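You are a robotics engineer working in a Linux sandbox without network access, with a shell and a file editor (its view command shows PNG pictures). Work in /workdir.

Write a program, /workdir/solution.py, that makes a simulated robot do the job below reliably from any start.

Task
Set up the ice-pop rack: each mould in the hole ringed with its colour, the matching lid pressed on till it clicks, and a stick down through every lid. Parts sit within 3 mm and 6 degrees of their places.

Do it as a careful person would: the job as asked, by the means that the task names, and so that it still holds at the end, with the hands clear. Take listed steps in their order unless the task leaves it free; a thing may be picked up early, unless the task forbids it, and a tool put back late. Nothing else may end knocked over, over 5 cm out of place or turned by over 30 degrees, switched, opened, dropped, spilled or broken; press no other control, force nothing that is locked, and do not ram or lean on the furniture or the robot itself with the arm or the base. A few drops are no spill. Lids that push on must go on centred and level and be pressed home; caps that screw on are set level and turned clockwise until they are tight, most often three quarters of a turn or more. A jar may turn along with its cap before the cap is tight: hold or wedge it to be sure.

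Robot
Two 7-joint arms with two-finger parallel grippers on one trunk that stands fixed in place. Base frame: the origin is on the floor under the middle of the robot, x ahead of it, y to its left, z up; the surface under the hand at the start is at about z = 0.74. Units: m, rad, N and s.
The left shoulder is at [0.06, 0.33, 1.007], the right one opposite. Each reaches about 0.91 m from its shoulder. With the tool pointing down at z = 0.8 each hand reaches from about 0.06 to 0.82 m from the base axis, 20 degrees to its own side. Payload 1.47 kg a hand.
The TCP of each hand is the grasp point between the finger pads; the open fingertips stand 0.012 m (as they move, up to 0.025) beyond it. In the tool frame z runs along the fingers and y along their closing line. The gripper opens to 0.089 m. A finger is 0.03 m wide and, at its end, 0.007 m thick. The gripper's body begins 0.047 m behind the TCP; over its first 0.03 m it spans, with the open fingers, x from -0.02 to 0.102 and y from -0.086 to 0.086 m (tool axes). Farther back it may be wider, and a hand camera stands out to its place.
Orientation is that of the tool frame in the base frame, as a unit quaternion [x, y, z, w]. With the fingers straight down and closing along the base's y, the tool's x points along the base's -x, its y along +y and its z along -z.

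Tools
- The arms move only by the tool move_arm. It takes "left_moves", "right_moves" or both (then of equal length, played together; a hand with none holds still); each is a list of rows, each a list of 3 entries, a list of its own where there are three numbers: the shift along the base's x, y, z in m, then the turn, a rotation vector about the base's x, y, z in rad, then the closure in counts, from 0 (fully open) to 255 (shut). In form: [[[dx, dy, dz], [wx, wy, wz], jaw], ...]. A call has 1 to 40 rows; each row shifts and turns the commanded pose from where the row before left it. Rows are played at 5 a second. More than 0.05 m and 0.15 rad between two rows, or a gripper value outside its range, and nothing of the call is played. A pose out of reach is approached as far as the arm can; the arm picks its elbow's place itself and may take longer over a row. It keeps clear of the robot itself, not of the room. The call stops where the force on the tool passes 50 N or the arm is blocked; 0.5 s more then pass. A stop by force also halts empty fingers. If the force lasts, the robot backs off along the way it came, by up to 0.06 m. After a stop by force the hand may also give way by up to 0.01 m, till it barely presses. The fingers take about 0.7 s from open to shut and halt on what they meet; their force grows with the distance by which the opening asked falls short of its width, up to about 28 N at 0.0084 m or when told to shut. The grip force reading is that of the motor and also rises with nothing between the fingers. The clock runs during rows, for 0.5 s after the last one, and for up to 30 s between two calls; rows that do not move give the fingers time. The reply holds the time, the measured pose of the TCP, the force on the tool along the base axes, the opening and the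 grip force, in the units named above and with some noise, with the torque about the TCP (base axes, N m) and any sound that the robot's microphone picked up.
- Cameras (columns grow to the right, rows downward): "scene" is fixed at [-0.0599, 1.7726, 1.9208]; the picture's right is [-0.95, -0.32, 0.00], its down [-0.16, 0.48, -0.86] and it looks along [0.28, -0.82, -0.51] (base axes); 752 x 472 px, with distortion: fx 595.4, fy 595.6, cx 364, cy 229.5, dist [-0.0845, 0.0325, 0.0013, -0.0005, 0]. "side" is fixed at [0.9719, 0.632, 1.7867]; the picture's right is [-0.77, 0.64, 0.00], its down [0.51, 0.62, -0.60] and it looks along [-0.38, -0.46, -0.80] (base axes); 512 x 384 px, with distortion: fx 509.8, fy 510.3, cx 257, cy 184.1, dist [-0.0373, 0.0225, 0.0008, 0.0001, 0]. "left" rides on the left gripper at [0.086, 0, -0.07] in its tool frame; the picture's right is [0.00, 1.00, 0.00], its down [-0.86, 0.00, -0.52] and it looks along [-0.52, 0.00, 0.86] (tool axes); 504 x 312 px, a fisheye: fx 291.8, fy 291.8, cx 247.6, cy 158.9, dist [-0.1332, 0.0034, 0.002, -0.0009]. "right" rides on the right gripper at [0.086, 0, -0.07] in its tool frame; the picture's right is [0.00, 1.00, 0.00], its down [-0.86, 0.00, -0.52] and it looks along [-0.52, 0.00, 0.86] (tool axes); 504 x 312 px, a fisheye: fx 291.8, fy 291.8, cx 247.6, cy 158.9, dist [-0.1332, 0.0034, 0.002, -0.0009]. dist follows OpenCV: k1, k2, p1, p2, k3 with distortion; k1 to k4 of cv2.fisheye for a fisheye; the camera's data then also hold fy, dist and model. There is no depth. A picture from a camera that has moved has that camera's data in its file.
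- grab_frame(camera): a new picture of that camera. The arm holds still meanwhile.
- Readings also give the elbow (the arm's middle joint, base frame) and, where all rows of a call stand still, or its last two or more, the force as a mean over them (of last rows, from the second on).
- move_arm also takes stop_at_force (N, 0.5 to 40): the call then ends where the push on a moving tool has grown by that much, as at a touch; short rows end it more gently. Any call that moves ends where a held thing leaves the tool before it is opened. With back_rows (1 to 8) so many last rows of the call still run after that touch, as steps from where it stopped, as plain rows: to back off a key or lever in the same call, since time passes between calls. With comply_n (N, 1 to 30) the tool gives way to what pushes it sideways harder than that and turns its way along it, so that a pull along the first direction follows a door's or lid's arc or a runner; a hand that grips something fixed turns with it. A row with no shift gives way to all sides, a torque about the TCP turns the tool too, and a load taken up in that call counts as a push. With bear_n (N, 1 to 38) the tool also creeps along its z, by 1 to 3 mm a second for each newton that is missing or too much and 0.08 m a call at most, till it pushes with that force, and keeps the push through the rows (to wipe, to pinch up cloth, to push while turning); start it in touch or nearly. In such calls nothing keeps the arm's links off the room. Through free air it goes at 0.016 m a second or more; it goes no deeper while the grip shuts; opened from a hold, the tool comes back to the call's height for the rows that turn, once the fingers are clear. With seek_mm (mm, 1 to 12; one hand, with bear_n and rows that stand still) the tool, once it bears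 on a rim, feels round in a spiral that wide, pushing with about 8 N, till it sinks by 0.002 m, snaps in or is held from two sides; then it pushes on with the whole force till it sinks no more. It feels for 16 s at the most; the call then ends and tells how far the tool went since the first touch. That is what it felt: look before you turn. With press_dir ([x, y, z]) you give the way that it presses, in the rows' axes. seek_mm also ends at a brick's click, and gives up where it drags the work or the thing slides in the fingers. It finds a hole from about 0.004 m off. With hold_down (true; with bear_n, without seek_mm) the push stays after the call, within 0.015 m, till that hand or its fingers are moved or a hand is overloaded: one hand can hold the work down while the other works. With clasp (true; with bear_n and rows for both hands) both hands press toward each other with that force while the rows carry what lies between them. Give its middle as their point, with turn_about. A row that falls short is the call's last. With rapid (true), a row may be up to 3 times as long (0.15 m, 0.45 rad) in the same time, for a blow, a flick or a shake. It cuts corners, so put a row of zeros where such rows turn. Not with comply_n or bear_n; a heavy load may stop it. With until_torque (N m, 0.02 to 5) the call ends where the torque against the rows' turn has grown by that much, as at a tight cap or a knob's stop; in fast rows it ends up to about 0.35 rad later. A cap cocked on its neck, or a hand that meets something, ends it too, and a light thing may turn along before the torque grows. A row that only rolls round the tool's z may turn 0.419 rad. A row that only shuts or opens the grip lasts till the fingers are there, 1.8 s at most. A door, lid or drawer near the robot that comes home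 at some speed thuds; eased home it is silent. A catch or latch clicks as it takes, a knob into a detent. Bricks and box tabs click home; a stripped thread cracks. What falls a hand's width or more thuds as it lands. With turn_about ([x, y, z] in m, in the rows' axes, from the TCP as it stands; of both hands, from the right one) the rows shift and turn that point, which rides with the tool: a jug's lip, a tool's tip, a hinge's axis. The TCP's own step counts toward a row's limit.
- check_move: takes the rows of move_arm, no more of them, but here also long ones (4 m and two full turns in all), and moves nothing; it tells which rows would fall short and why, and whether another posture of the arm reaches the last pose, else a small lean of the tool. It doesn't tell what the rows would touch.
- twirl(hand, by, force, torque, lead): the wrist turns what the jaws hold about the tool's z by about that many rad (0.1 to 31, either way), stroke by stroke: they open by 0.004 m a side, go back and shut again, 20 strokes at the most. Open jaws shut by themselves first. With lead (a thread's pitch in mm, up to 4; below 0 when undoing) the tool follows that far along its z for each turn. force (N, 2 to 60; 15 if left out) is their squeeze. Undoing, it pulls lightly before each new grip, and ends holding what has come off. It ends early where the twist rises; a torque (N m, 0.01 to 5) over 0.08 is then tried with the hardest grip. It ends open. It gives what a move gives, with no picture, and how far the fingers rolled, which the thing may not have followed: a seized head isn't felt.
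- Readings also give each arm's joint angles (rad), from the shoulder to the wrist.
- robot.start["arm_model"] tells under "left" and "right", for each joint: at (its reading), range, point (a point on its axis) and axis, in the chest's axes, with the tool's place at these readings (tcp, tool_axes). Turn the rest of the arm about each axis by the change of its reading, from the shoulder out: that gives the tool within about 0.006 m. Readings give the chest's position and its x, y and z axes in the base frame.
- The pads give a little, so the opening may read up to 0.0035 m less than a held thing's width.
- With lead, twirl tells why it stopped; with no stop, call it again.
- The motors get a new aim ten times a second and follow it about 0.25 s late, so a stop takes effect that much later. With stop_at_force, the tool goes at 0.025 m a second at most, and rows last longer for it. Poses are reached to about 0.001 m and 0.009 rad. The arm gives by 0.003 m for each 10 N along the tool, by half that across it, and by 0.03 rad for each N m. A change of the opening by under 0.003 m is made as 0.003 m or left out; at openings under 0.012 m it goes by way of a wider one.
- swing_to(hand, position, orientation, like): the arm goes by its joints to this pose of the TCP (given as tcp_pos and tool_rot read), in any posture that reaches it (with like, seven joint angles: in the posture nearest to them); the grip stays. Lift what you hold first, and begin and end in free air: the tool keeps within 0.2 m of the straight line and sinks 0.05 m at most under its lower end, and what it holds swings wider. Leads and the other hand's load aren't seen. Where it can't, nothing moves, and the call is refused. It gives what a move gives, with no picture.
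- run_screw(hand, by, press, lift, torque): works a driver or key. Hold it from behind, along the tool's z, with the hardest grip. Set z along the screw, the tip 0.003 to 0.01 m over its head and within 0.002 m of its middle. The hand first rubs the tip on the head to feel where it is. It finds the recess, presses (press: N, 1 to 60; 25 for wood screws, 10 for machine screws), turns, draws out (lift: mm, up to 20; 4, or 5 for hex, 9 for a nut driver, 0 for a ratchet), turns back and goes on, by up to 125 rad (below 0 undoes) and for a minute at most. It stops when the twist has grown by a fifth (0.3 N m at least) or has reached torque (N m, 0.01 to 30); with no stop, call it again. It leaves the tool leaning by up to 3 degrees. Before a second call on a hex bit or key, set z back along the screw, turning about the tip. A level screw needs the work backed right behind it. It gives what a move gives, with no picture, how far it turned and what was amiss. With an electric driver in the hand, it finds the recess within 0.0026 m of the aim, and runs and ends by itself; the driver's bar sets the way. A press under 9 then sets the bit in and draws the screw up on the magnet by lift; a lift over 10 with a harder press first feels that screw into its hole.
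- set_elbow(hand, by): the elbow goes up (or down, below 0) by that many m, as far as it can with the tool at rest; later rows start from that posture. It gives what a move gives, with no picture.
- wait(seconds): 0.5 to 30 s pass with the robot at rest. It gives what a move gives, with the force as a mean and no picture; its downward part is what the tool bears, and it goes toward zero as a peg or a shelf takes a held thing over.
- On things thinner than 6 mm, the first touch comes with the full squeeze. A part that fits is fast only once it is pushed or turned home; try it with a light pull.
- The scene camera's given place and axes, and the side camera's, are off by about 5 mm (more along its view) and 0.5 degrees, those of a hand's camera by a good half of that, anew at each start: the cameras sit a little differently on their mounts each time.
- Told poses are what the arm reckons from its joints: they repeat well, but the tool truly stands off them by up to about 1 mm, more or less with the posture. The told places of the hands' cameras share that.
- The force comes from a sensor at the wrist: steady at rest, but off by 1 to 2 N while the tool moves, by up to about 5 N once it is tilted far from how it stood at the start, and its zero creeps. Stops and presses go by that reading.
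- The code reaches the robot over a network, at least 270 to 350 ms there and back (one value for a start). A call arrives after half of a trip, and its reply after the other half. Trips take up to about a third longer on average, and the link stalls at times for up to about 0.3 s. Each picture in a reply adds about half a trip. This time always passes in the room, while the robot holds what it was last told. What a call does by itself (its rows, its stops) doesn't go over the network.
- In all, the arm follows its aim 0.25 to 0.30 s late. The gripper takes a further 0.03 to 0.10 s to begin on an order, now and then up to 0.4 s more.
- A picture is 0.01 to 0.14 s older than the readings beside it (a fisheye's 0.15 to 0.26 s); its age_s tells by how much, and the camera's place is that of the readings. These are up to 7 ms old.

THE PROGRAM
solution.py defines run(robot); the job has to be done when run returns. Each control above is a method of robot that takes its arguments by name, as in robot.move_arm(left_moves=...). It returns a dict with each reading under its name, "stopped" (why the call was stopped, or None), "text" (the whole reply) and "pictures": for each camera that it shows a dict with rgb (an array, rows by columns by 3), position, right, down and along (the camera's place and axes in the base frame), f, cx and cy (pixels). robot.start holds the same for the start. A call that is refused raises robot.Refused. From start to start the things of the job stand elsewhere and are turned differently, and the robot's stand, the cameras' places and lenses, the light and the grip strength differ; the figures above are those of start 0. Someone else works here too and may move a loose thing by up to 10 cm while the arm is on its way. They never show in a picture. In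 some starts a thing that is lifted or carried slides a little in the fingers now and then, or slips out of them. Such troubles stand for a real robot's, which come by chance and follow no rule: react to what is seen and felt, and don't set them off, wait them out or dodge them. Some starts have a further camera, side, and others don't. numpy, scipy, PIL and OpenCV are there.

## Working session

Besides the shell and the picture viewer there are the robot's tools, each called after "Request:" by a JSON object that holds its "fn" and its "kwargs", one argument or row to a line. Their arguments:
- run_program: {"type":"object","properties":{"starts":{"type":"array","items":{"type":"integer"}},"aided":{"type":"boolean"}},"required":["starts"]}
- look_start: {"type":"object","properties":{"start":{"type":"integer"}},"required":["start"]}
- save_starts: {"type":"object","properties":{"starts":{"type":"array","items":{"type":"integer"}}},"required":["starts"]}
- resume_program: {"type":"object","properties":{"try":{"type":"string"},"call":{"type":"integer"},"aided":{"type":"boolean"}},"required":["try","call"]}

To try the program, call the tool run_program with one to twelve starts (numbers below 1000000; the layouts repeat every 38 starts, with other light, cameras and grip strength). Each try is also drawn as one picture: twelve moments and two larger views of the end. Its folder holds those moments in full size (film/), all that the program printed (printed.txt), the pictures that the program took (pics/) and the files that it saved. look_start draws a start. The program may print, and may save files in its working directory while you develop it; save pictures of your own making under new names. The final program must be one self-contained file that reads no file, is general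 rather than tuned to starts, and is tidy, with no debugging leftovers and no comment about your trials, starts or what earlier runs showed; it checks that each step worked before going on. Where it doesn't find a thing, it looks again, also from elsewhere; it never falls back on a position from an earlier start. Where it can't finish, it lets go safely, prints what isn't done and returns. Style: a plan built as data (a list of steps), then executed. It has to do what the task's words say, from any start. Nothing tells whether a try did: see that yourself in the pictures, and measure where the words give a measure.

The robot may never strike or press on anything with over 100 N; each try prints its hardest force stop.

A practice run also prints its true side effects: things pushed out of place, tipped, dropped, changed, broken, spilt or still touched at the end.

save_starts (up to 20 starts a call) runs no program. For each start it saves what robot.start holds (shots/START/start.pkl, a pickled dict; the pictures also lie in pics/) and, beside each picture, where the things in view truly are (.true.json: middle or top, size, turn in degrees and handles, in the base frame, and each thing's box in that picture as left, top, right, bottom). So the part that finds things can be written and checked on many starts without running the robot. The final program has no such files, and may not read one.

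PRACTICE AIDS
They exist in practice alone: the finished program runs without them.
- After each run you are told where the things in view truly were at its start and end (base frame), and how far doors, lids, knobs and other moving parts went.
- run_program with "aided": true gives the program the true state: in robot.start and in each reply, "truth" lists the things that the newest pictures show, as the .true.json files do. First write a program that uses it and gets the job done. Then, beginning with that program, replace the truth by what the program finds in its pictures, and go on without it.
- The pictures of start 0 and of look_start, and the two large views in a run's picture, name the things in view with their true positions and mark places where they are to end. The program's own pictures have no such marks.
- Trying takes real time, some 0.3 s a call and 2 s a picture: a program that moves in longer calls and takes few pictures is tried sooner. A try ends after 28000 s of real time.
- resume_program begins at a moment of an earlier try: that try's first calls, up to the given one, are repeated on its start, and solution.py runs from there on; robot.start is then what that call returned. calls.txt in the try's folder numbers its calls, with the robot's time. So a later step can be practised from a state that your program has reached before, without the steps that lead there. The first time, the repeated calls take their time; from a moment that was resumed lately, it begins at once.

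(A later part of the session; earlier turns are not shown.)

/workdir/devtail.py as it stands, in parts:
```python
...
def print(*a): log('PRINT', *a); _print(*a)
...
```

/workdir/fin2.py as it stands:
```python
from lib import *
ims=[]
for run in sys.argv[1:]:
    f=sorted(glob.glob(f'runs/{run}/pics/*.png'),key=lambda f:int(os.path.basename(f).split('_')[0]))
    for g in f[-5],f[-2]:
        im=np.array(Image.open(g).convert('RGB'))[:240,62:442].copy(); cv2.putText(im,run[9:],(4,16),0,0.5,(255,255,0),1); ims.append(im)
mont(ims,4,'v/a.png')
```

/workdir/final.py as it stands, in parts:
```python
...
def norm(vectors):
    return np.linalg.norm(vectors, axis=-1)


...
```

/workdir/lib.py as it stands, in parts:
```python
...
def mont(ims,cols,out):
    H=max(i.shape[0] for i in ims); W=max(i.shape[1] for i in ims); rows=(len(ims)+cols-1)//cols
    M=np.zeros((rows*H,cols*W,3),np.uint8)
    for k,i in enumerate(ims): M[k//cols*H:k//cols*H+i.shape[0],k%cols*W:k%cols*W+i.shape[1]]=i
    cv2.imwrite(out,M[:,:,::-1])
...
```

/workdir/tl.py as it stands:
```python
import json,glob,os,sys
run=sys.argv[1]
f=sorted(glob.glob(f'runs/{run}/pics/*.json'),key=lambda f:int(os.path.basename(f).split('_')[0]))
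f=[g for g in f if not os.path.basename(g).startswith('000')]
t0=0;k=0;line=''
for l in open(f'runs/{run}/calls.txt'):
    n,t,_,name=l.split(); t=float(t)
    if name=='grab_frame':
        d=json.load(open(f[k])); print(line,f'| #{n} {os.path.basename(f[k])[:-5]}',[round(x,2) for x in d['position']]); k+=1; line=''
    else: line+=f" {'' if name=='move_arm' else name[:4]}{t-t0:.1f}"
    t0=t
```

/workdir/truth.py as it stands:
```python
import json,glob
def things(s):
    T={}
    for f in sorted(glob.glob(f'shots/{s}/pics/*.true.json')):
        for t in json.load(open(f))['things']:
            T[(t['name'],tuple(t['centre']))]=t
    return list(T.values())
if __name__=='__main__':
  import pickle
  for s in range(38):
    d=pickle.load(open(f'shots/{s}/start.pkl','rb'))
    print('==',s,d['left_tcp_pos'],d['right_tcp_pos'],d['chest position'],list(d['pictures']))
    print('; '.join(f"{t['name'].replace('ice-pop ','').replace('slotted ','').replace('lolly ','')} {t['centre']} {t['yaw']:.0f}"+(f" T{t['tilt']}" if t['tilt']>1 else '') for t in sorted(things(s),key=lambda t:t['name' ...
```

Request:
{"fn": "run_program", "kwargs": {
  "starts": [165,166,167,168,169,170,171,172,173,174],
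  "aided": false
}}

```text
start 165: the program ran to its end; ended at 1019 s after 444 calls; force stops 0; side effects: none; picture: runs/050_start165/film.png
truly, at the start (base frame, m): ice-pop rack middle [0.567, -0.006, 0.77], turned -97.0 degrees; red ice-pop mould middle [0.36, -0.276, 0.777], turned 1.0 degrees; lolly stick middle [0.672, 0.273, 0.807], turned -90.0 degrees; yellow ice-pop mould middle [0.717, 0.102, 0.777], turned 115.0 degrees; lolly stick middle [0.672, 0.239, 0.807], turned -90.0 degrees; green ice-pop mould middle [0.6, -0.229, 0.777], turned -165.0 degrees; lolly stick middle [0.672, 0.205, 0.807], turned -90.0 degrees; purple ice-pop mould middle [0.731, 0.202, 0.777], turned -54.0 degrees; lolly stick middle [0.672, -0.263, 0.807], turned -90.0 degrees; white ice-pop mould middle [0.317, -0.132, 0.777], turned 14.0 degrees; lolly stick middle [0.672, -0.297, 0.807], turned -90.0 degrees; orange ice-pop mould middle [0.628, 0.297, 0.777], turned -96.0 degrees; lolly stick middle [0.672, -0.331, 0.807], turned -90.0 degrees; red slotted lid middle [0.408, 0.105, 0.749], turned 177.0 degrees; yellow slotted lid middle [0.582, -0.336, 0.749], turned 135.0 degrees; green slotted lid middle [0.488, -0.488, 0.749], turned -80.0 degrees
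truly, at the end (base frame, m): ice-pop rack middle [0.567, -0.006, 0.77], turned -97.0 degrees; red ice-pop mould middle [0.623, 0.067, 0.787], turned 11.0 degrees; lolly stick middle [0.534, -0.001, 0.81], turned -96.0 degrees; yellow ice-pop mould middle [0.613, -0.012, 0.787], turned 82.0 degrees; lolly stick middle [0.524, -0.081, 0.81], turned -96.0 degrees; green ice-pop mould middle [0.603, -0.091, 0.787], turned -159.0 degrees; lolly stick middle [0.624, 0.067, 0.81], turned -98.0 degrees; purple ice-pop mould middle [0.543, 0.078, 0.787], turned -97.0 degrees; lolly stick middle [0.602, -0.09, 0.81], turned -96.0 degrees; white ice-pop mould middle [0.534, -0.001, 0.787], turned 23.0 degrees; lolly stick middle [0.612, -0.012, 0.81], turned -97.0 degrees; orange ice-pop mould middle [0.524, -0.081, 0.787], turned 122.0 degrees; lolly stick middle [0.544, 0.078, 0.81], turned 84.0 degrees; red slotted lid middle [0.623, 0.067, 0.825], turned 82.0 degrees; yellow slotted lid middle [0.613, -0.012, 0.825], turned -97.0 degrees; green slotted lid middle [0.603, -0.091, 0.825], turned -96.0 degrees
yellow mould: the yellow mould is not where it was; looking again

start 166: the program ran to its end; ended at 1021 s after 429 calls; force stops 0; side effects: none; picture: runs/050_start166/film.png
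truly, at the start (base frame, m): ice-pop rack middle [0.62, -0.034, 0.77], turned -90.0 degrees; red ice-pop mould middle [0.577, -0.295, 0.777], turned -15.0 degrees; lolly stick middle [0.722, 0.273, 0.807], turned -90.0 degrees; yellow ice-pop mould middle [0.751, 0.097, 0.777], turned 90.0 degrees; lolly stick middle [0.722, 0.239, 0.807], turned -90.0 degrees; green ice-pop mould middle [0.678, -0.466, 0.777], turned 133.0 degrees; lolly stick middle [0.722, 0.205, 0.807], turned -90.0 degrees; purple ice-pop mould middle [0.529, 0.198, 0.777], turned 123.0 degrees; lolly stick middle [0.722, -0.263, 0.807], turned -90.0 degrees; white ice-pop mould middle [0.492, -0.245, 0.777], turned 94.0 degrees; lolly stick middle [0.722, -0.297, 0.807], turned -90.0 degrees; orange ice-pop mould middle [0.813, 0.322, 0.777], turned 8.0 degrees; lolly stick middle [0.722, -0.331, 0.807], turned -90.0 degrees; red slotted lid middle [0.328, 0.174, 0.749], turned 19.0 degrees; yellow slotted lid middle [0.555, -0.415, 0.749], turned 35.0 degrees; green slotted lid middle [0.381, -0.075, 0.749], turned 165.0 degrees
truly, at the end (base frame, m): ice-pop rack middle [0.62, -0.034, 0.77], turned -90.0 degrees; red ice-pop mould middle [0.666, 0.046, 0.787], turned 39.0 degrees; lolly stick middle [0.587, 0.046, 0.81], turned -87.0 degrees; yellow ice-pop mould middle [0.665, -0.034, 0.787], turned 69.0 degrees; lolly stick middle [0.586, -0.034, 0.81], turned -87.0 degrees; green ice-pop mould middle [0.666, -0.114, 0.787], turned 156.0 degrees; lolly stick middle [0.666, 0.046, 0.81], turned -91.0 degrees; purple ice-pop mould middle [0.586, 0.046, 0.787], turned 95.0 degrees; lolly stick middle [0.666, -0.114, 0.81], turned -90.0 degrees; white ice-pop mould middle [0.586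, -0.034, 0.787], turned 122.0 degrees; lolly stick middle [0.666, -0.034, 0.81], turned -90.0 degrees; orange ice-pop mould middle [0.586, -0.114, 0.787], turned -32.0 degrees; lolly stick middle [0.585, -0.114, 0.81], turned 89.0 degrees; red slotted lid middle [0.666, 0.046, 0.825], turned 91.0 degrees; yellow slotted lid middle [0.665, -0.034, 0.825], turned 91.0 degrees; green slotted lid middle [0.666, -0.114, 0.825], turned 90.0 degrees
yellow mould: the yellow mould is not where it was; looking again

start 167: the program ran to its end; ended at 1155 s after 471 calls; force stops 0; side effects: none; picture: runs/050_start167/film.png
truly, at the start (base frame, m): ice-pop rack middle [0.623, -0.137, 0.77], turned -87.0 degrees; red ice-pop mould middle [0.606, -0.495, 0.777], turned 168.0 degrees; lolly stick middle [0.722, 0.173, 0.807], turned -90.0 degrees; yellow ice-pop mould middle [0.551, 0.128, 0.777], turned -132.0 degrees; lolly stick middle [0.722, 0.139, 0.807], turned -90.0 degrees; green ice-pop mould middle [0.622, -0.609, 0.777], turned 149.0 degrees; lolly stick middle [0.722, 0.105, 0.807], turned -90.0 degrees; purple ice-pop mould middle [0.769, 0.011, 0.777], turned 41.0 degrees; lolly stick middle [0.722, -0.363, 0.807], turned -90.0 degrees; white ice-pop mould middle [0.4, -0.512, 0.777], turned -47.0 degrees; lolly stick middle [0.722, -0.397, 0.807], turned -90.0 degrees; orange ice-pop mould middle [0.59, 0.305, 0.777], turned -143.0 degrees; lolly stick middle [0.722, -0.431, 0.807], turned -90.0 degrees; red slotted lid middle [0.635, 0.206, 0.749], turned -97.0 degrees; yellow slotted lid middle [0.778, -0.252, 0.749], turned 157.0 degrees; green slotted lid middle [0.767, -0.532, 0.749], turned -8.0 degrees
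truly, at the end (base frame, m): ice-pop rack middle [0.623, -0.137, 0.77], turned -87.0 degrees; red ice-pop mould middle [0.665, -0.055, 0.787], turned -132.0 degrees; lolly stick middle [0.585, -0.058, 0.81], turned -87.0 degrees; yellow ice-pop mould middle [0.669, -0.135, 0.787], turned -126.0 degrees; lolly stick middle [0.589, -0.14, 0.81], turned -88.0 degrees; green ice-pop mould middle [0.673, -0.216, 0.787], turned -147.0 degrees; lolly stick middle [0.665, -0.055, 0.81], turned -87.0 degrees; purple ice-pop mould middle [0.586, -0.059, 0.787], turned 25.0 degrees; lolly stick middle [0.592, -0.22, 0.81], turned 92.0 degrees; white ice-pop mould middle [0.589, -0.14, 0.787], turned 34.0 degrees; lolly stick middle [0.669, -0.136, 0.81], turned 92.0 degrees; orange ice-pop mould middle [0.592, -0.22, 0.787], turned -176.0 degrees; lolly stick middle [0.673, -0.216, 0.81], turned 95.0 degrees; red slotted lid middle [0.665, -0.055, 0.825], turned -87.0 degrees; yellow slotted lid middle [0.669, -0.135, 0.825], turned -87.0 degrees; green slotted lid middle [0.673, -0.216, 0.825], turned 95.0 degrees
green lid: the green lid lies otherwise than it seemed; looking again
white lid: the white lid is not where it was; looking again

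start 168: the program ran to its end; ended at 1128 s after 482 calls; force stops 0; side effects: none; picture: runs/050_start168/film.png
truly, at the start (base frame, m): ice-pop rack middle [0.458, 0.045, 0.77], turned -3.0 degrees; red ice-pop mould middle [0.433, -0.189, 0.777], turned 79.0 degrees; lolly stick middle [0.672, 0.323, 0.807], turned -90.0 degrees; yellow ice-pop mould middle [0.474, 0.249, 0.777], turned -172.0 degrees; lolly stick middle [0.672, 0.289, 0.807], turned -90.0 degrees; green ice-pop mould middle [0.522, -0.409, 0.777], turned -85.0 degrees; lolly stick middle [0.672, 0.255, 0.807], turned -90.0 degrees; purple ice-pop mould middle [0.751, 0.213, 0.777], turned 114.0 degrees; lolly stick middle [0.672, -0.213, 0.807], turned -90.0 degrees; white ice-pop mould middle [0.447, -0.27, 0.777], turned -133.0 degrees; lolly stick middle [0.672, -0.247, 0.807], turned -90.0 degrees; orange ice-pop mould middle [0.712, 0.11, 0.777], turned -61.0 degrees; lolly stick middle [0.672, -0.281, 0.807], turned -90.0 degrees; red slotted lid middle [0.582, 0.192, 0.749], turned -153.0 degrees; yellow slotted lid middle [0.609, -0.115, 0.749], turned -48.0 degrees; green slotted lid middle [0.731, -0.311, 0.749], turned 86.0 degrees
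truly, at the end (base frame, m): ice-pop rack middle [0.458, 0.045, 0.77], turned -3.0 degrees; red ice-pop mould middle [0.381, 0.096, 0.787], turned 100.0 degrees; lolly stick middle [0.381, 0.096, 0.81], turned 177.0 degrees; yellow ice-pop mould middle [0.461, 0.091, 0.787], turned 169.0 degrees; lolly stick middle [0.459, 0.091, 0.81], turned 1.0 degrees; green ice-pop mould middle [0.54, 0.086, 0.787], turned -34.0 degrees; lolly stick middle [0.54, 0.086, 0.81], turned -6.0 degrees; purple ice-pop mould middle [0.376, 0.016, 0.787], turned 73.0 degrees; lolly stick middle [0.537, 0.006, 0.81], turned 177.0 degrees; white ice-pop mould middle [0.457, 0.011, 0.787], turned -95.0 degrees; lolly stick middle [0.457, 0.011, 0.81], turned 178.0 degrees; orange ice-pop mould middle [0.537, 0.006, 0.787], turned -88.0 degrees; lolly stick middle [0.376, 0.016, 0.81], turned 177.0 degrees; red slotted lid middle [0.381, 0.096, 0.825], turned 177.0 degrees; yellow slotted lid middle [0.461, 0.091, 0.825], turned -2.0 degrees; green slotted lid middle [0.54, 0.086, 0.825], turned 175.0 degrees
red stick: the wood stick slipped out of the fingers; looking again
purple stick: the wood stick slipped out of the fingers; looking again

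start 169: the program ran to its end; ended at 11864 s after 3489 calls; force stops 0; side effects: none; picture: runs/050_start169/film.png
truly, at the start (base frame, m): ice-pop rack middle [0.564, 0.005, 0.77], turned 166.0 degrees; red ice-pop mould middle [0.771, -0.247, 0.777], turned 84.0 degrees; lolly stick middle [0.722, 0.323, 0.807], turned -90.0 degrees; yellow ice-pop mould middle [0.439, 0.321, 0.777], turned 164.0 degrees; lolly stick middle [0.722, 0.289, 0.807], turned -90.0 degrees; green ice-pop mould middle [0.643, -0.425, 0.777], turned -9.0 degrees; lolly stick middle [0.722, 0.255, 0.807], turned -90.0 degrees; purple ice-pop mould middle [0.57, 0.497, 0.777], turned -9.0 degrees; lolly stick middle [0.722, -0.213, 0.807], turned -90.0 degrees; white ice-pop mould middle [0.608, -0.32, 0.777], turned -105.0 degrees; lolly stick middle [0.722, -0.247, 0.807], turned -90.0 degrees; orange ice-pop mould middle [0.782, 0.067, 0.777], turned 35.0 degrees; lolly stick middle [0.722, -0.281, 0.807], turned -90.0 degrees; red slotted lid middle [0.862, 0.335, 0.749], turned 170.0 degrees; yellow slotted lid middle [0.439, -0.251, 0.749], turned 178.0 degrees; green slotted lid middle [0.531, -0.176, 0.749], turned -99.0 degrees
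truly, at the end (base frame, m): ice-pop rack middle [0.564, 0.005, 0.77], turned 166.0 degrees; red ice-pop mould middle [0.631, -0.06, 0.787], turned 114.0 degrees; yellow ice-pop mould middle [0.552, -0.04, 0.787], turned 136.0 degrees; lolly stick middle [0.552, -0.04, 0.81], turned -14.0 degrees; green ice-pop mould middle [0.476, -0.021, 0.787], turned 29.0 degrees; lolly stick middle [0.65, 0.017, 0.81], turned 168.0 degrees; purple ice-pop mould middle [0.65, 0.017, 0.787], turned -81.0 degrees; white ice-pop mould middle [0.573, 0.038, 0.787], turned -56.0 degrees; lolly stick middle [0.631, -0.061, 0.81], turned 167.0 degrees; orange ice-pop mould middle [0.495, 0.057, 0.787], turned 7.0 degrees; lolly stick middle [0.573, 0.038, 0.81], turned 170.0 degrees; red slotted lid middle [0.631, -0.06, 0.825], turned 167.0 degrees; yellow slotted lid middle [0.552, -0.04, 0.825], turned 167.0 degrees; green slotted lid middle [0.476, -0.021, 0.825], turned -15.0 degrees; purple slotted lid middle [0.65, 0.017, 0.825], turned -12.0 degrees; white slotted lid middle [0.573, 0.038, 0.825], turned -11.0 degrees
green stick: the wood stick slipped out of the fingers; looking again
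green stick: the wood stick slipped out of the fingers; looking again
green stick: the wood stick slipped out of the fingers; looking again
yellow stick: the wood stick is not where it was; looking again
yellow stick: the wood stick is not where it was; looking again
green stick: the wood stick is not where it was; looking again
green stick: the wood stick is not where it was; looking again
green stick: the wood stick is not where it was; looking again
green stick: the wood stick is not where it was; looking again
green stick: the wood stick is not where it was; looking again
green stick: the wood stick is not where it was; looking again
green stick: the wood stick is not where it was; looking again
green stick: the wood stick is not where it was; looking again
green stick: the wood stick is not where it was; looking again
green stick: the wood stick is not where it was; looking again
not done: the stick for the green hole is not in place

start 170: the program ran to its end; ended at 1105 s after 474 calls; force stops 0; side effects: none; picture: runs/050_start170/film.png
truly, at the start (base frame, m): ice-pop rack middle [0.538, -0.013, 0.77], turned 10.0 degrees; red ice-pop mould middle [0.722, -0.371, 0.777], turned 30.0 degrees; lolly stick middle [0.672, 0.273, 0.807], turned -90.0 degrees; yellow ice-pop mould middle [0.473, 0.19, 0.777], turned -144.0 degrees; lolly stick middle [0.672, 0.239, 0.807], turned -90.0 degrees; green ice-pop mould middle [0.543, -0.346, 0.777], turned 177.0 degrees; lolly stick middle [0.672, 0.205, 0.807], turned -90.0 degrees; purple ice-pop mould middle [0.588, 0.338, 0.777], turned -81.0 degrees; lolly stick middle [0.672, -0.263, 0.807], turned -90.0 degrees; white ice-pop mould middle [0.755, -0.204, 0.777], turned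 -86.0 degrees; lolly stick middle [0.672, -0.297, 0.807], turned -90.0 degrees; orange ice-pop mould middle [0.587, 0.203, 0.777], turned -30.0 degrees; lolly stick middle [0.672, -0.331, 0.807], turned -90.0 degrees; red slotted lid middle [0.781, 0.23, 0.749], turned -72.0 degrees; yellow slotted lid middle [0.385, -0.213, 0.749], turned -170.0 degrees; green slotted lid middle [0.485, -0.258, 0.749], turned -14.0 degrees
truly, at the end (base frame, m): ice-pop rack middle [0.538, -0.013, 0.77], turned 10.0 degrees; red ice-pop mould middle [0.452, 0.019, 0.787], turned 73.0 degrees; lolly stick middle [0.464, -0.06, 0.81], turned 10.0 degrees; yellow ice-pop mould middle [0.53, 0.033, 0.787], turned -150.0 degrees; lolly stick middle [0.543, -0.046, 0.81], turned 9.0 degrees; green ice-pop mould middle [0.609, 0.047, 0.787], turned -140.0 degrees; lolly stick middle [0.53, 0.033, 0.81], turned 9.0 degrees; purple ice-pop mould middle [0.464, -0.06, 0.787], turned -112.0 degrees; lolly stick middle [0.609, 0.047, 0.81], turned -169.0 degrees; white ice-pop mould middle [0.543, -0.046, 0.787], turned -85.0 degrees; lolly stick middle [0.452, 0.019, 0.81], turned -170.0 degrees; orange ice-pop mould middle [0.623, -0.032, 0.787], turned -21.0 degrees; lolly stick middle [0.623, -0.032, 0.81], turned -171.0 degrees; red slotted lid middle [0.452, 0.019, 0.825], turned -170.0 degrees; yellow slotted lid middle [0.53, 0.033, 0.825], turned -170.0 degrees; green slotted lid middle [0.609, 0.047, 0.825], turned 11.0 degrees
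orange lid: the orange lid does not go into its place; looking again

start 171: the program ran to its end; ended at 1049 s after 438 calls; force stops 0; side effects: none; picture: runs/050_start171/film.png
truly, at the start (base frame, m): ice-pop rack middle [0.616, -0.08, 0.77], turned -90.0 degrees; red ice-pop mould middle [0.446, -0.279, 0.777], turned 21.0 degrees; lolly stick middle [0.722, 0.223, 0.807], turned -90.0 degrees; yellow ice-pop mould middle [0.569, 0.193, 0.777], turned 20.0 degrees; lolly stick middle [0.722, 0.189, 0.807], turned -90.0 degrees; green ice-pop mould middle [0.439, -0.413, 0.777], turned -124.0 degrees; lolly stick middle [0.722, 0.155, 0.807], turned -90.0 degrees; purple ice-pop mould middle [0.726, 0.341, 0.777], turned -99.0 degrees; lolly stick middle [0.722, -0.313, 0.807], turned -90.0 degrees; white ice-pop mould middle [0.782, -0.197, 0.777], turned 45.0 degrees; lolly stick middle [0.722, -0.347, 0.807], turned -90.0 degrees; orange ice-pop mould middle [0.585, 0.367, 0.777], turned -56.0 degrees; lolly stick middle [0.722, -0.381, 0.807], turned -90.0 degrees; red slotted lid middle [0.786, 0.067, 0.749], turned 135.0 degrees; yellow slotted lid middle [0.641, -0.311, 0.749], turned 13.0 degrees; green slotted lid middle [0.471, -0.073, 0.749], turned -102.0 degrees
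truly, at the end (base frame, m): ice-pop rack middle [0.616, -0.08, 0.77], turned -90.0 degrees; red ice-pop mould middle [0.662, 0.0, 0.787], turned 61.0 degrees; lolly stick middle [0.582, 0.001, 0.81], turned -91.0 degrees; yellow ice-pop mould middle [0.662, -0.079, 0.787], turned -10.0 degrees; lolly stick middle [0.583, -0.08, 0.81], turned -91.0 degrees; green ice-pop mould middle [0.662, -0.161, 0.787], turned -92.0 degrees; lolly stick middle [0.663, 0.0, 0.81], turned -90.0 degrees; purple ice-pop mould middle [0.582, 0.0, 0.787], turned -139.0 degrees; lolly stick middle [0.582, -0.16, 0.81], turned -89.0 degrees; white ice-pop mould middle [0.582, -0.08, 0.787], turned 76.0 degrees; lolly stick middle [0.663, -0.079, 0.81], turned 90.0 degrees; orange ice-pop mould middle [0.582, -0.161, 0.787], turned -98.0 degrees; lolly stick middle [0.662, -0.162, 0.81], turned 88.0 degrees; red slotted lid middle [0.662, 0.0, 0.825], turned 90.0 degrees; yellow slotted lid middle [0.662, -0.079, 0.825], turned 90.0 degrees; green slotted lid middle [0.662, -0.161, 0.825], turned -90.0 degrees
red lid: the red lid is not where it was; looking again

start 172: the program ran to its end; ended at 1132 s after 470 calls; force stops 0; side effects: none; picture: runs/050_start172/film.png
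truly, at the start (base frame, m): ice-pop rack middle [0.566, -0.03, 0.77], turned -90.0 degrees; red ice-pop mould middle [0.417, -0.215, 0.777], turned 4.0 degrees; lolly stick middle [0.672, 0.273, 0.807], turned -90.0 degrees; yellow ice-pop mould middle [0.558, 0.164, 0.777], turned 150.0 degrees; lolly stick middle [0.672, 0.239, 0.807], turned -90.0 degrees; green ice-pop mould middle [0.637, -0.446, 0.777], turned 31.0 degrees; lolly stick middle [0.672, 0.205, 0.807], turned -90.0 degrees; purple ice-pop mould middle [0.638, 0.374, 0.777], turned -63.0 degrees; lolly stick middle [0.672, -0.263, 0.807], turned -90.0 degrees; white ice-pop mould middle [0.745, -0.294, 0.777], turned -114.0 degrees; lolly stick middle [0.672, -0.297, 0.807], turned -90.0 degrees; orange ice-pop mould middle [0.697, 0.064, 0.777], turned 171.0 degrees; lolly stick middle [0.672, -0.331, 0.807], turned -90.0 degrees; red slotted lid middle [0.329, 0.14, 0.749], turned 180.0 degrees; yellow slotted lid middle [0.527, -0.454, 0.749], turned -45.0 degrees; green slotted lid middle [0.293, -0.271, 0.749], turned -82.0 degrees
truly, at the end (base frame, m): ice-pop rack middle [0.566, -0.03, 0.77], turned -90.0 degrees; red ice-pop mould middle [0.612, 0.051, 0.787], turned 34.0 degrees; lolly stick middle [0.532, -0.031, 0.81], turned 90.0 degrees; yellow ice-pop mould middle [0.612, -0.029, 0.787], turned 119.0 degrees; lolly stick middle [0.532, -0.111, 0.81], turned -90.0 degrees; green ice-pop mould middle [0.612, -0.11, 0.787], turned 67.0 degrees; lolly stick middle [0.612, -0.029, 0.81], turned -90.0 degrees; purple ice-pop mould middle [0.533, 0.05, 0.787], turned -109.0 degrees; lolly stick middle [0.612, -0.11, 0.81], turned -88.0 degrees; white ice-pop mould middle [0.532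, -0.031, 0.787], turned -76.0 degrees; lolly stick middle [0.612, 0.051, 0.81], turned -90.0 degrees; orange ice-pop mould middle [0.532, -0.111, 0.787], turned 138.0 degrees; lolly stick middle [0.533, 0.05, 0.81], turned 90.0 degrees; red slotted lid middle [0.612, 0.051, 0.825], turned 90.0 degrees; yellow slotted lid middle [0.612, -0.029, 0.825], turned 91.0 degrees; green slotted lid middle [0.612, -0.11, 0.825], turned -88.0 degrees
white stick: the wood stick slipped out of the fingers; looking again

start 173: the program ran to its end; ended at 970 s after 435 calls; force stops 0; side effects: none; picture: runs/050_start173/film.png
truly, at the start (base frame, m): ice-pop rack middle [0.589, 0.073, 0.77], turned -4.0 degrees; red ice-pop mould middle [0.762, -0.265, 0.777], turned -109.0 degrees; lolly stick middle [0.672, 0.373, 0.807], turned -90.0 degrees; yellow ice-pop mould middle [0.563, 0.256, 0.777], turned -92.0 degrees; lolly stick middle [0.672, 0.339, 0.807], turned -90.0 degrees; green ice-pop mould middle [0.721, -0.136, 0.777], turned -14.0 degrees; lolly stick middle [0.672, 0.305, 0.807], turned -90.0 degrees; purple ice-pop mould middle [0.418, 0.418, 0.777], turned 14.0 degrees; lolly stick middle [0.672, -0.163, 0.807], turned -90.0 degrees; white ice-pop mould middle [0.349, -0.255, 0.777], turned 126.0 degrees; lolly stick middle [0.672, -0.197, 0.807], turned -90.0 degrees; orange ice-pop mould middle [0.691, 0.218, 0.777], turned 125.0 degrees; lolly stick middle [0.672, -0.231, 0.807], turned -90.0 degrees; red slotted lid middle [0.74, 0.44, 0.749], turned 173.0 degrees; yellow slotted lid middle [0.472, -0.218, 0.749], turned -16.0 degrees; green slotted lid middle [0.476, -0.079, 0.749], turned -160.0 degrees
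truly, at the end (base frame, m): ice-pop rack middle [0.589, 0.073, 0.77], turned -4.0 degrees; red ice-pop mould middle [0.513, 0.123, 0.787], turned -67.0 degrees; lolly stick middle [0.672, 0.113, 0.81], turned 176.0 degrees; yellow ice-pop mould middle [0.591, 0.118, 0.787], turned -100.0 degrees; lolly stick middle [0.667, 0.034, 0.81], turned 176.0 degrees; green ice-pop mould middle [0.672, 0.113, 0.787], turned -53.0 degrees; lolly stick middle [0.591, 0.118, 0.81], turned -5.0 degrees; purple ice-pop mould middle [0.507, 0.044, 0.787], turned -48.0 degrees; lolly stick middle [0.513, 0.123, 0.81], turned 176.0 degrees; white ice-pop mould middle [0.586, 0.039, 0.787], turned 148.0 degrees; lolly stick middle [0.587, 0.039, 0.81], turned 175.0 degrees; orange ice-pop mould middle [0.667, 0.034, 0.787], turned 101.0 degrees; lolly stick middle [0.507, 0.043, 0.81], turned 176.0 degrees; red slotted lid middle [0.513, 0.123, 0.825], turned 176.0 degrees; yellow slotted lid middle [0.591, 0.118, 0.825], turned -4.0 degrees; green slotted lid middle [0.672, 0.113, 0.825], turned -3.0 degrees
green mould: the green mould is not where it was; looking again

start 174: the program ran to its end; ended at 1139 s after 475 calls; force stops 0; side effects: none; picture: runs/050_start174/film.png
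truly, at the start (base frame, m): ice-pop rack middle [0.616, -0.08, 0.77], turned -90.0 degrees; red ice-pop mould middle [0.767, -0.408, 0.777], turned 81.0 degrees; lolly stick middle [0.722, 0.223, 0.807], turned -90.0 degrees; yellow ice-pop mould middle [0.732, 0.322, 0.777], turned 18.0 degrees; lolly stick middle [0.722, 0.189, 0.807], turned -90.0 degrees; green ice-pop mould middle [0.746, -0.504, 0.777], turned -4.0 degrees; lolly stick middle [0.722, 0.155, 0.807], turned -90.0 degrees; purple ice-pop mould middle [0.483, 0.265, 0.777], turned 162.0 degrees; lolly stick middle [0.722, -0.313, 0.807], turned -90.0 degrees; white ice-pop mould middle [0.599, -0.545, 0.777], turned -105.0 degrees; lolly stick middle [0.722, -0.347, 0.807], turned -90.0 degrees; orange ice-pop mould middle [0.444, 0.127, 0.777], turned 134.0 degrees; lolly stick middle [0.722, -0.381, 0.807], turned -90.0 degrees; red slotted lid middle [0.626, 0.123, 0.749], turned 58.0 degrees; yellow slotted lid middle [0.423, -0.375, 0.749], turned -126.0 degrees; green slotted lid middle [0.445, -0.112, 0.749], turned 45.0 degrees
truly, at the end (base frame, m): ice-pop rack middle [0.616, -0.08, 0.77], turned -90.0 degrees; red ice-pop mould middle [0.662, 0.0, 0.787], turned 137.0 degrees; lolly stick middle [0.583, -0.079, 0.81], turned -90.0 degrees; yellow ice-pop mould middle [0.662, -0.081, 0.787], turned -18.0 degrees; lolly stick middle [0.662, 0.001, 0.81], turned -89.0 degrees; green ice-pop mould middle [0.662, -0.16, 0.787], turned 24.0 degrees; lolly stick middle [0.582, 0.0, 0.81], turned 91.0 degrees; purple ice-pop mould middle [0.582, 0.0, 0.787], turned 127.0 degrees; lolly stick middle [0.582, -0.161, 0.81], turned 90.0 degrees; white ice-pop mould middle [0.582, -0.08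, 0.787], turned -41.0 degrees; lolly stick middle [0.662, -0.081, 0.81], turned 89.0 degrees; orange ice-pop mould middle [0.582, -0.161, 0.787], turned 101.0 degrees; lolly stick middle [0.662, -0.16, 0.81], turned 90.0 degrees; red slotted lid middle [0.662, 0.0, 0.825], turned 91.0 degrees; yellow slotted lid middle [0.662, -0.081, 0.825], turned -90.0 degrees; green slotted lid middle [0.662, -0.16, 0.825], turned 91.0 degrees
yellow stick: the wood stick slipped out of the fingers; looking again
red stick: the wood stick slipped out of the fingers; looking again
```

```bash
cd /workdir && md5sum solution.py && python fin2.py $(for s in 165 166 167 168 170 171 172 173 174; do echo 050_start$s; done) && cp v/a.png v/b.png && python tl.py 050_start169 > v/tl169.txt; wc -l v/tl169.txt; grep -n chec v/tl169.txt | cut -c1-110
```

```text
2c20747e18b061bbe151a6bd8dd5afeb  solution.py
1004 v/tl169.txt
92: 2.7 2.2 1.9 1.7 5.9 1.5 chec0.4 5.8 | #379 428_left [0.66, 0.07, 1.07]
649: 2.6 1.9 1.9 4.7 1.7 chec0.4 6.9 | #2362 2451_left [0.64, -0.06, 1.03]
654: 2.5 1.9 1.9 5.6 1.7 chec0.4 4.3 | #2386 2475_right [0.71, -0.08, 1.03]
659: 2.6 1.9 1.9 4.5 1.8 chec0.4 4.0 | #2409 2498_left [0.58, 0.03, 1.03]
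664: 2.4 1.7 2.0 5.4 1.7 chec0.3 4.4 | #2431 2520_right [0.66, 0.02, 1.03]
```

View /workdir/v/b.png

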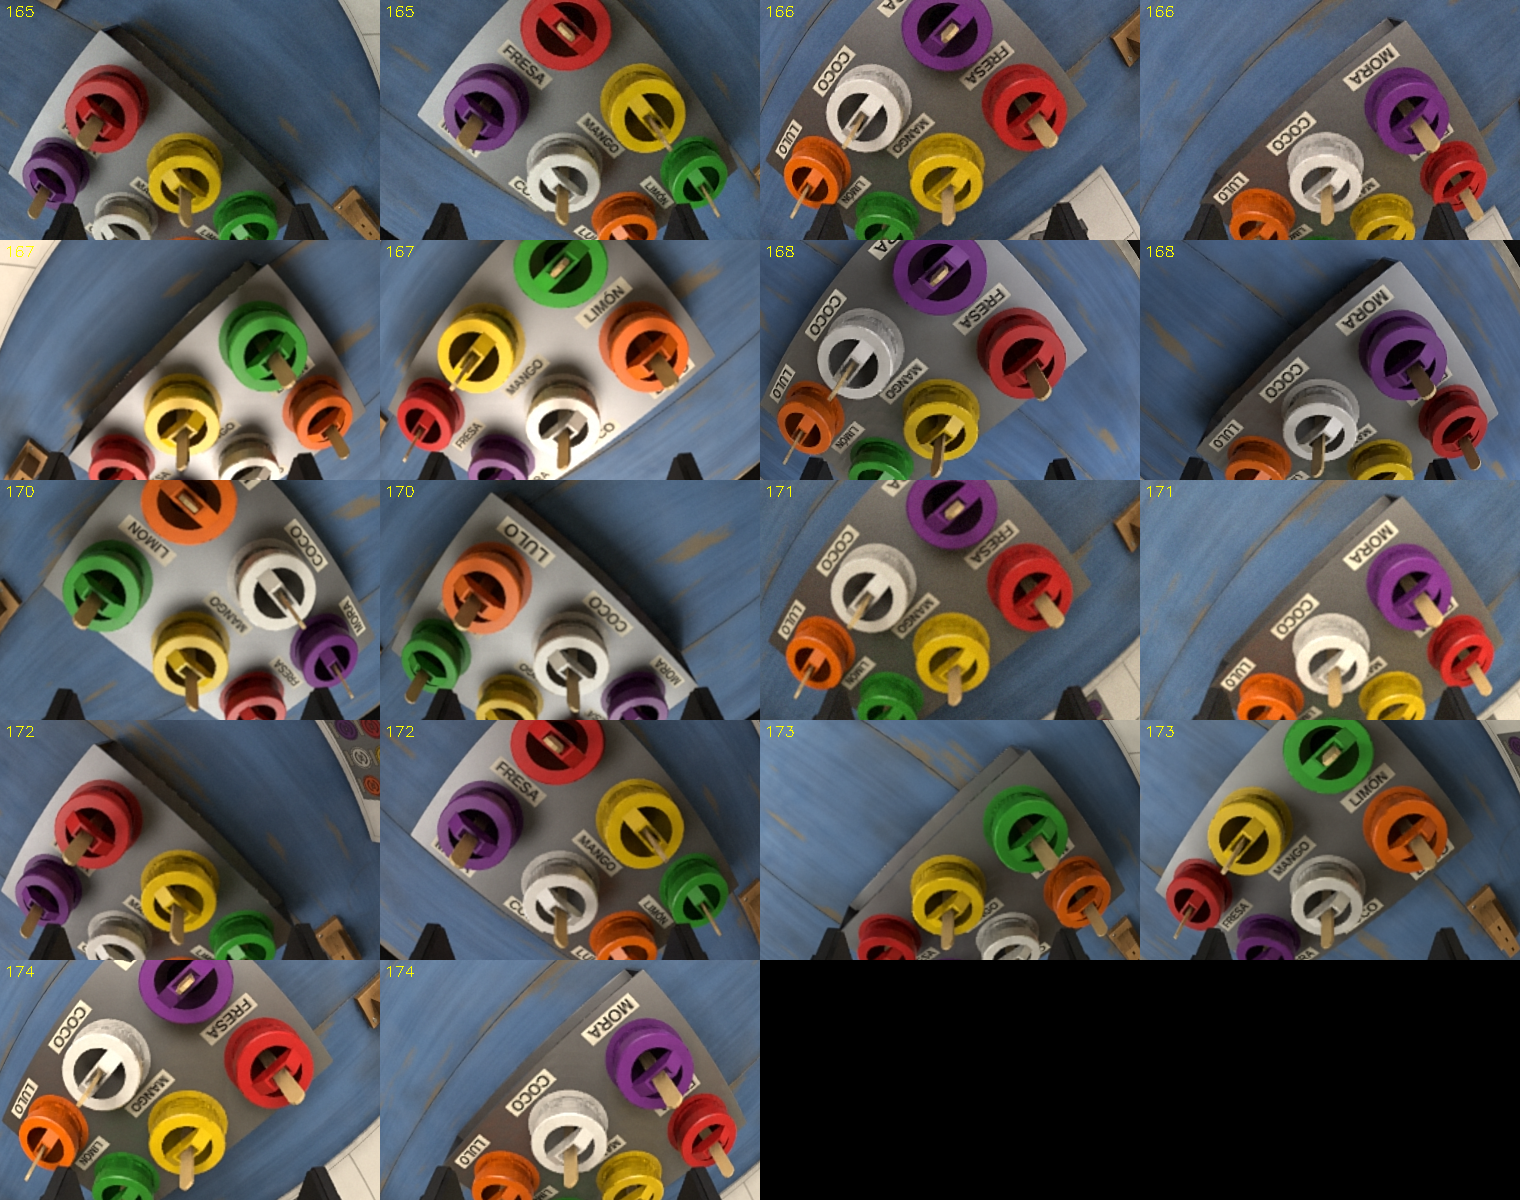

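View /workdir/runs/050_start169/film.png

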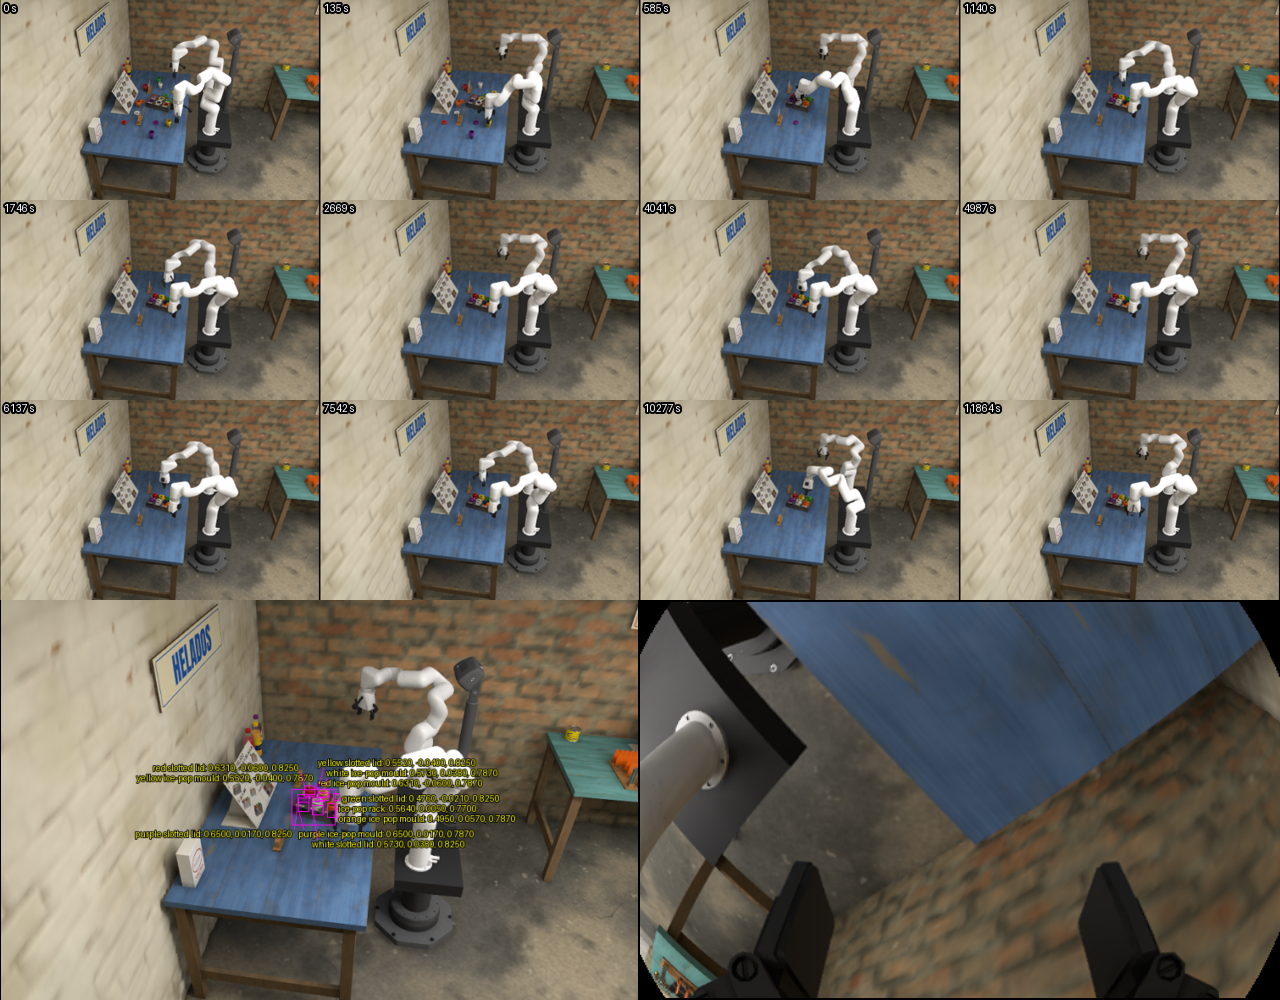

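```bash
cd /workdir && sed -n '89,150p' v/tl169.txt | cut -c1-100; python - <<'E'
import numpy as np
D={165:((567,-6,-97),[(623,67),(613,-12),(603,-91),(543,78),(534,-1),(524,-81)],[(534,-1,-96),(524,-81,-96),(624,67,-98),(602,-90,-96),(612,-12,-97),(544,78,84)]),
166:((620,-34,-90),[(666,46),(665,-34),(666,-114),(586,46),(586,-34),(586,-114)],[(587,46,-87),(586,-34,-87),(666,46,-91),(666,-114,-90),(666,-34,-90),(585,-114,89)]),
167:((623,-137,-87),[(665,-55),(669,-135),(673,-216),(586,-59),(589,-140),(592,-220)],[(585,-58,-87),(589,-140,-88),(665,-55,-87),(592,-220,92),(669,-136,92),(673,-216,95)]),
168:((458,45,-3),[(381,96),(461,91),(540,86),(376,16),(457,11),(537,6)],[(381,96,177),(459,91,1),(540,86,-6),(537,6,177),(457,11,178),(376,16,177)]),
170:((538,-13,10),[(452,19),(530,33),(609,47),(464,-60),(543,-46),(623,-32)],[(464,-60,10),(543,-46,9),(530,33,9),(609,47,-169),(452,19,-170),(623,-32,-171)]),
171:((616,-80,-90),[(662,0),(662,-79),(662,-161),(582,0),(582,-80),(582,-161)],[(582,1,-91),(583,-80,-91),(663,0,-90),(582,-160,-89),(663,-79,90),(662,-162,88)]),
172:((566,-30,-90),[(612,51),(612,-29),(612,-110),(533,50),(532,-31),(532,-111)],[(532,-31,90),(532,-111,-90),(612,-29,-90),(612,-110,-88),(612,51,-90),(533,50,90)]),
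173:((589,73,-4),[(513,123),(591,118),(672,113),(507,44),(586,39),(667,34)],[(672,113,176),(667,34,176),(591,118,-5),(513,123,176),(587,39,175),(507,43,176)]),
174:((616,-80,-90),[(662,0),(662,-81),(662,-160),(582,0),(582,-80),(582,-161)],[(583,-79,-90),(662,1,-89),(582,0,91),(582,-161,90),(662,-81,89),(662,-160,90)])}
H=np.array([(-80,46),(0,46),(80,46),(-80,-34),(0,-34),(80,-34)],float)
for s,(r,M,S) in D.items():
    a=np.radians(r[2]); R=np.array([[np.cos(a),-np.sin(a)],[np.sin(a),np.cos(a)]]); P=H@R.T+r[:2]; S=np.array(S,float)
    d=np.linalg.norm(S[:,None,:2]-P,axis=-1)
    print(s,'mould %.1f mm  stick %.1f mm  stick turn %d deg'%(np.linalg.norm(P-M,axis=1).max(),d.min(1).max(),abs((S[:,2]-r[2]+90)%180-90).max()),'holes',len(set(d.argmin(1))))
E
tail -12 v/tl169.txt | cut -c1-100
```

```text
 2.6 2.1 2.0 2.1 3.3 2.2 | #359 407_left [0.55, 0.17, 0.87]
 1.7 3.1 1.9 1.7 1.9 4.9 2.5 1.9 | #368 416_left [0.56, 0.16, 0.87]
 2.0 | #370 418_left [0.56, 0.16, 0.82]
 2.7 2.2 1.9 1.7 5.9 1.5 chec0.4 5.8 | #379 428_left [0.66, 0.07, 1.07]
 | #380 429_right [0.34, 0.02, 1.08]
 6.2 1.5 5.5 2.0 1.8 5.0 | #387 436_left [0.55, -0.05, 0.99]
 5.5 4.9 | #390 439_right [0.72, -0.13, 1.01]
 2.0 | #392 441_right [0.72, -0.13, 0.97]
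 2.4 1.7 1.9 3.4 2.0 5.6 | #399 449_right [0.51, -0.12, 1.12]
 4.9 | #401 451_right [0.61, -0.08, 1.12]
 4.9 | #403 453_right [0.65, -0.2, 1.12]
 4.4 | #405 455_right [0.5, -0.25, 1.12]
 4.0 4.5 | #408 458_left [0.51, 0.12, 1.12]
 5.0 | #410 460_left [0.61, 0.08, 1.12]
 4.9 | #412 462_left [0.65, 0.2, 1.12]
 4.5 | #414 464_left [0.5, 0.25, 1.12]
 5.0 4.7 | #417 467_right [0.7, -0.17, 0.99]
 3.1 | #419 469_right [0.6, -0.24, 0.99]
 5.5 | #421 472_right [0.71, -0.07, 0.99]
 5.4 | #423 474_right [0.52, -0.02, 0.99]
 16.3 9.1 4.6 | #427 478_left [0.51, -0.17, 0.91]
 2.3 1.4 3.9 2.0 5.7 4.2 | #434 485_right [0.44, -0.06, 0.99]
 5.2 | #436 488_right [0.64, -0.1, 0.99]
 5.5 | #438 490_right [0.53, -0.28, 0.99]
 14.6 4.6 | #441 493_right [0.51, -0.17, 0.91]
 2.2 1.4 3.9 1.9 1.8 3.1 | #448 500_right [0.52, -0.28, 0.99]
 5.4 | #450 502_right [0.64, -0.1, 0.99]
 5.4 | #452 504_right [0.44, -0.05, 0.99]
 15.4 5.1 4.5 | #456 509_left [0.51, -0.17, 0.91]
 2.1 1.4 4.0 2.0 5.7 4.1 | #463 516_right [0.44, -0.06, 0.99]
 5.3 | #465 518_right [0.64, -0.1, 0.99]
 5.5 | #467 520_right [0.53, -0.28, 0.99]
 14.9 4.6 | #470 523_right [0.51, -0.17, 0.91]
 2.2 1.5 3.9 1.9 1.7 3.1 | #477 531_right [0.52, -0.28, 0.99]
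 5.4 | #479 533_right [0.64, -0.1, 0.99]
 5.3 | #481 535_right [0.44, -0.05, 0.99]
 15.6 5.2 4.4 | #485 539_left [0.51, -0.17, 0.91]
 2.2 1.5 4.1 1.9 5.7 4.2 | #492 547_right [0.44, -0.06, 0.99]
 5.3 | #494 549_right [0.64, -0.11, 0.99]
 5.5 | #496 551_right [0.53, -0.28, 0.99]
 14.4 4.6 | #499 554_right [0.51, -0.17, 0.91]
 2.3 1.5 3.9 1.9 1.7 2.6 | #506 561_right [0.52, -0.28, 0.99]
 5.4 | #508 563_right [0.64, -0.1, 0.99]
 5.4 | #510 565_right [0.44, -0.06, 0.99]
 15.4 5.1 4.6 | #514 570_left [0.51, -0.17, 0.91]
 2.1 1.4 4.2 2.0 5.7 4.1 | #521 577_right [0.44, -0.06, 0.99]
 5.2 | #523 579_right [0.64, -0.1, 0.99]
 5.5 | #525 581_right [0.52, -0.28, 0.99]
 14.8 4.6 | #528 584_right [0.51, -0.17, 0.91]
 2.3 1.3 3.9 1.9 1.7 2.5 | #535 592_right [0.52, -0.28, 0.99]
 5.5 | #537 594_right [0.64, -0.1, 0.99]
 5.6 | #539 596_right [0.44, -0.06, 0.99]
 15.5 5.1 4.5 | #543 600_left [0.51, -0.17, 0.91]
 2.2 1.4 4.1 1.9 5.8 4.3 | #550 607_right [0.44, -0.06, 0.99]
 5.5 | #552 609_right [0.64, -0.1, 0.99]
 5.4 | #554 611_right [0.52, -0.28, 0.99]
 14.1 4.5 | #557 615_right [0.51, -0.17, 0.91]
 2.2 1.4 3.9 1.9 1.7 3.3 | #564 622_right [0.53, -0.28, 0.99]
 5.3 | #566 624_right [0.64, -0.1, 0.99]
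 5.5 | #568 626_right [0.44, -0.06, 0.99]
 15.0 5.1 4.5 | #572 630_left [0.51, -0.17, 0.91]
 2.2 1.4 3.9 2.0 5.8 4.1 | #579 637_right [0.44, -0.06, 0.99]
165 mould 1.1 mm  stick 1.8 mm  stick turn 1 deg holes 6
166 mould 1.0 mm  stick 1.0 mm  stick turn 3 deg holes 6
167 mould 1.8 mm  stick 1.8 mm  stick turn 2 deg holes 6
168 mould 1.2 mm  stick 1.4 mm  stick turn 4 deg holes 6
170 mould 1.2 mm  stick 1.2 mm  stick turn 1 deg holes 6
171 mould 1.0 mm  stick 2.0 mm  stick turn 2 deg holes 6
172 mould 1.0 mm  stick 1.0 mm  stick turn 2 deg holes 6
173 mould 1.6 mm  stick 1.7 mm  stick turn 1 deg holes 6
174 mould 1.0 mm  stick 1.4 mm  stick turn 1 deg holes 6
 4.9 | #3463 3559_left [0.61, 0.08, 1.12]
 4.9 | #3465 3561_left [0.65, 0.2, 1.12]
 4.4 | #3467 3563_left [0.5, 0.25, 1.12]
 5.1 4.3 | #3470 3566_right [0.57, -0.21, 1.0]
 5.6 | #3472 3568_right [0.67, -0.03, 1.0]
 5.4 set_1.6 | #3475 3571_right [0.46, 0.0, 0.99]
 10.9 | #3477 3573_right [0.41, 0.09, 0.99]
 2.8 | #3479 3575_right [0.49, 0.07, 0.99]
 2.5 | #3481 3577_right [0.56, 0.05, 0.99]
 4.9 4.7 | #3484 3580_left [0.61, 0.12, 0.99]
 2.6 | #3486 3582_left [0.68, 0.11, 0.99]
 2.7 | #3488 3584_left [0.76, 0.09, 0.99]
```

```bash
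cd /workdir && python - <<'E'
from lib import *
ims=[]
for n in ['469_right','472_right','478_left','488_right','490_right','3566_right','3568_right','3571_right','3573_right']:
    im=np.array(Image.open(f'runs/050_start169/pics/{n}.png').convert('RGB')).copy(); cv2.putText(im,n,(4,16),0,0.5,(255,255,0),1); ims.append(im)
mont(ims,3,'v/a.png')
E
```

```text
(no output)
```

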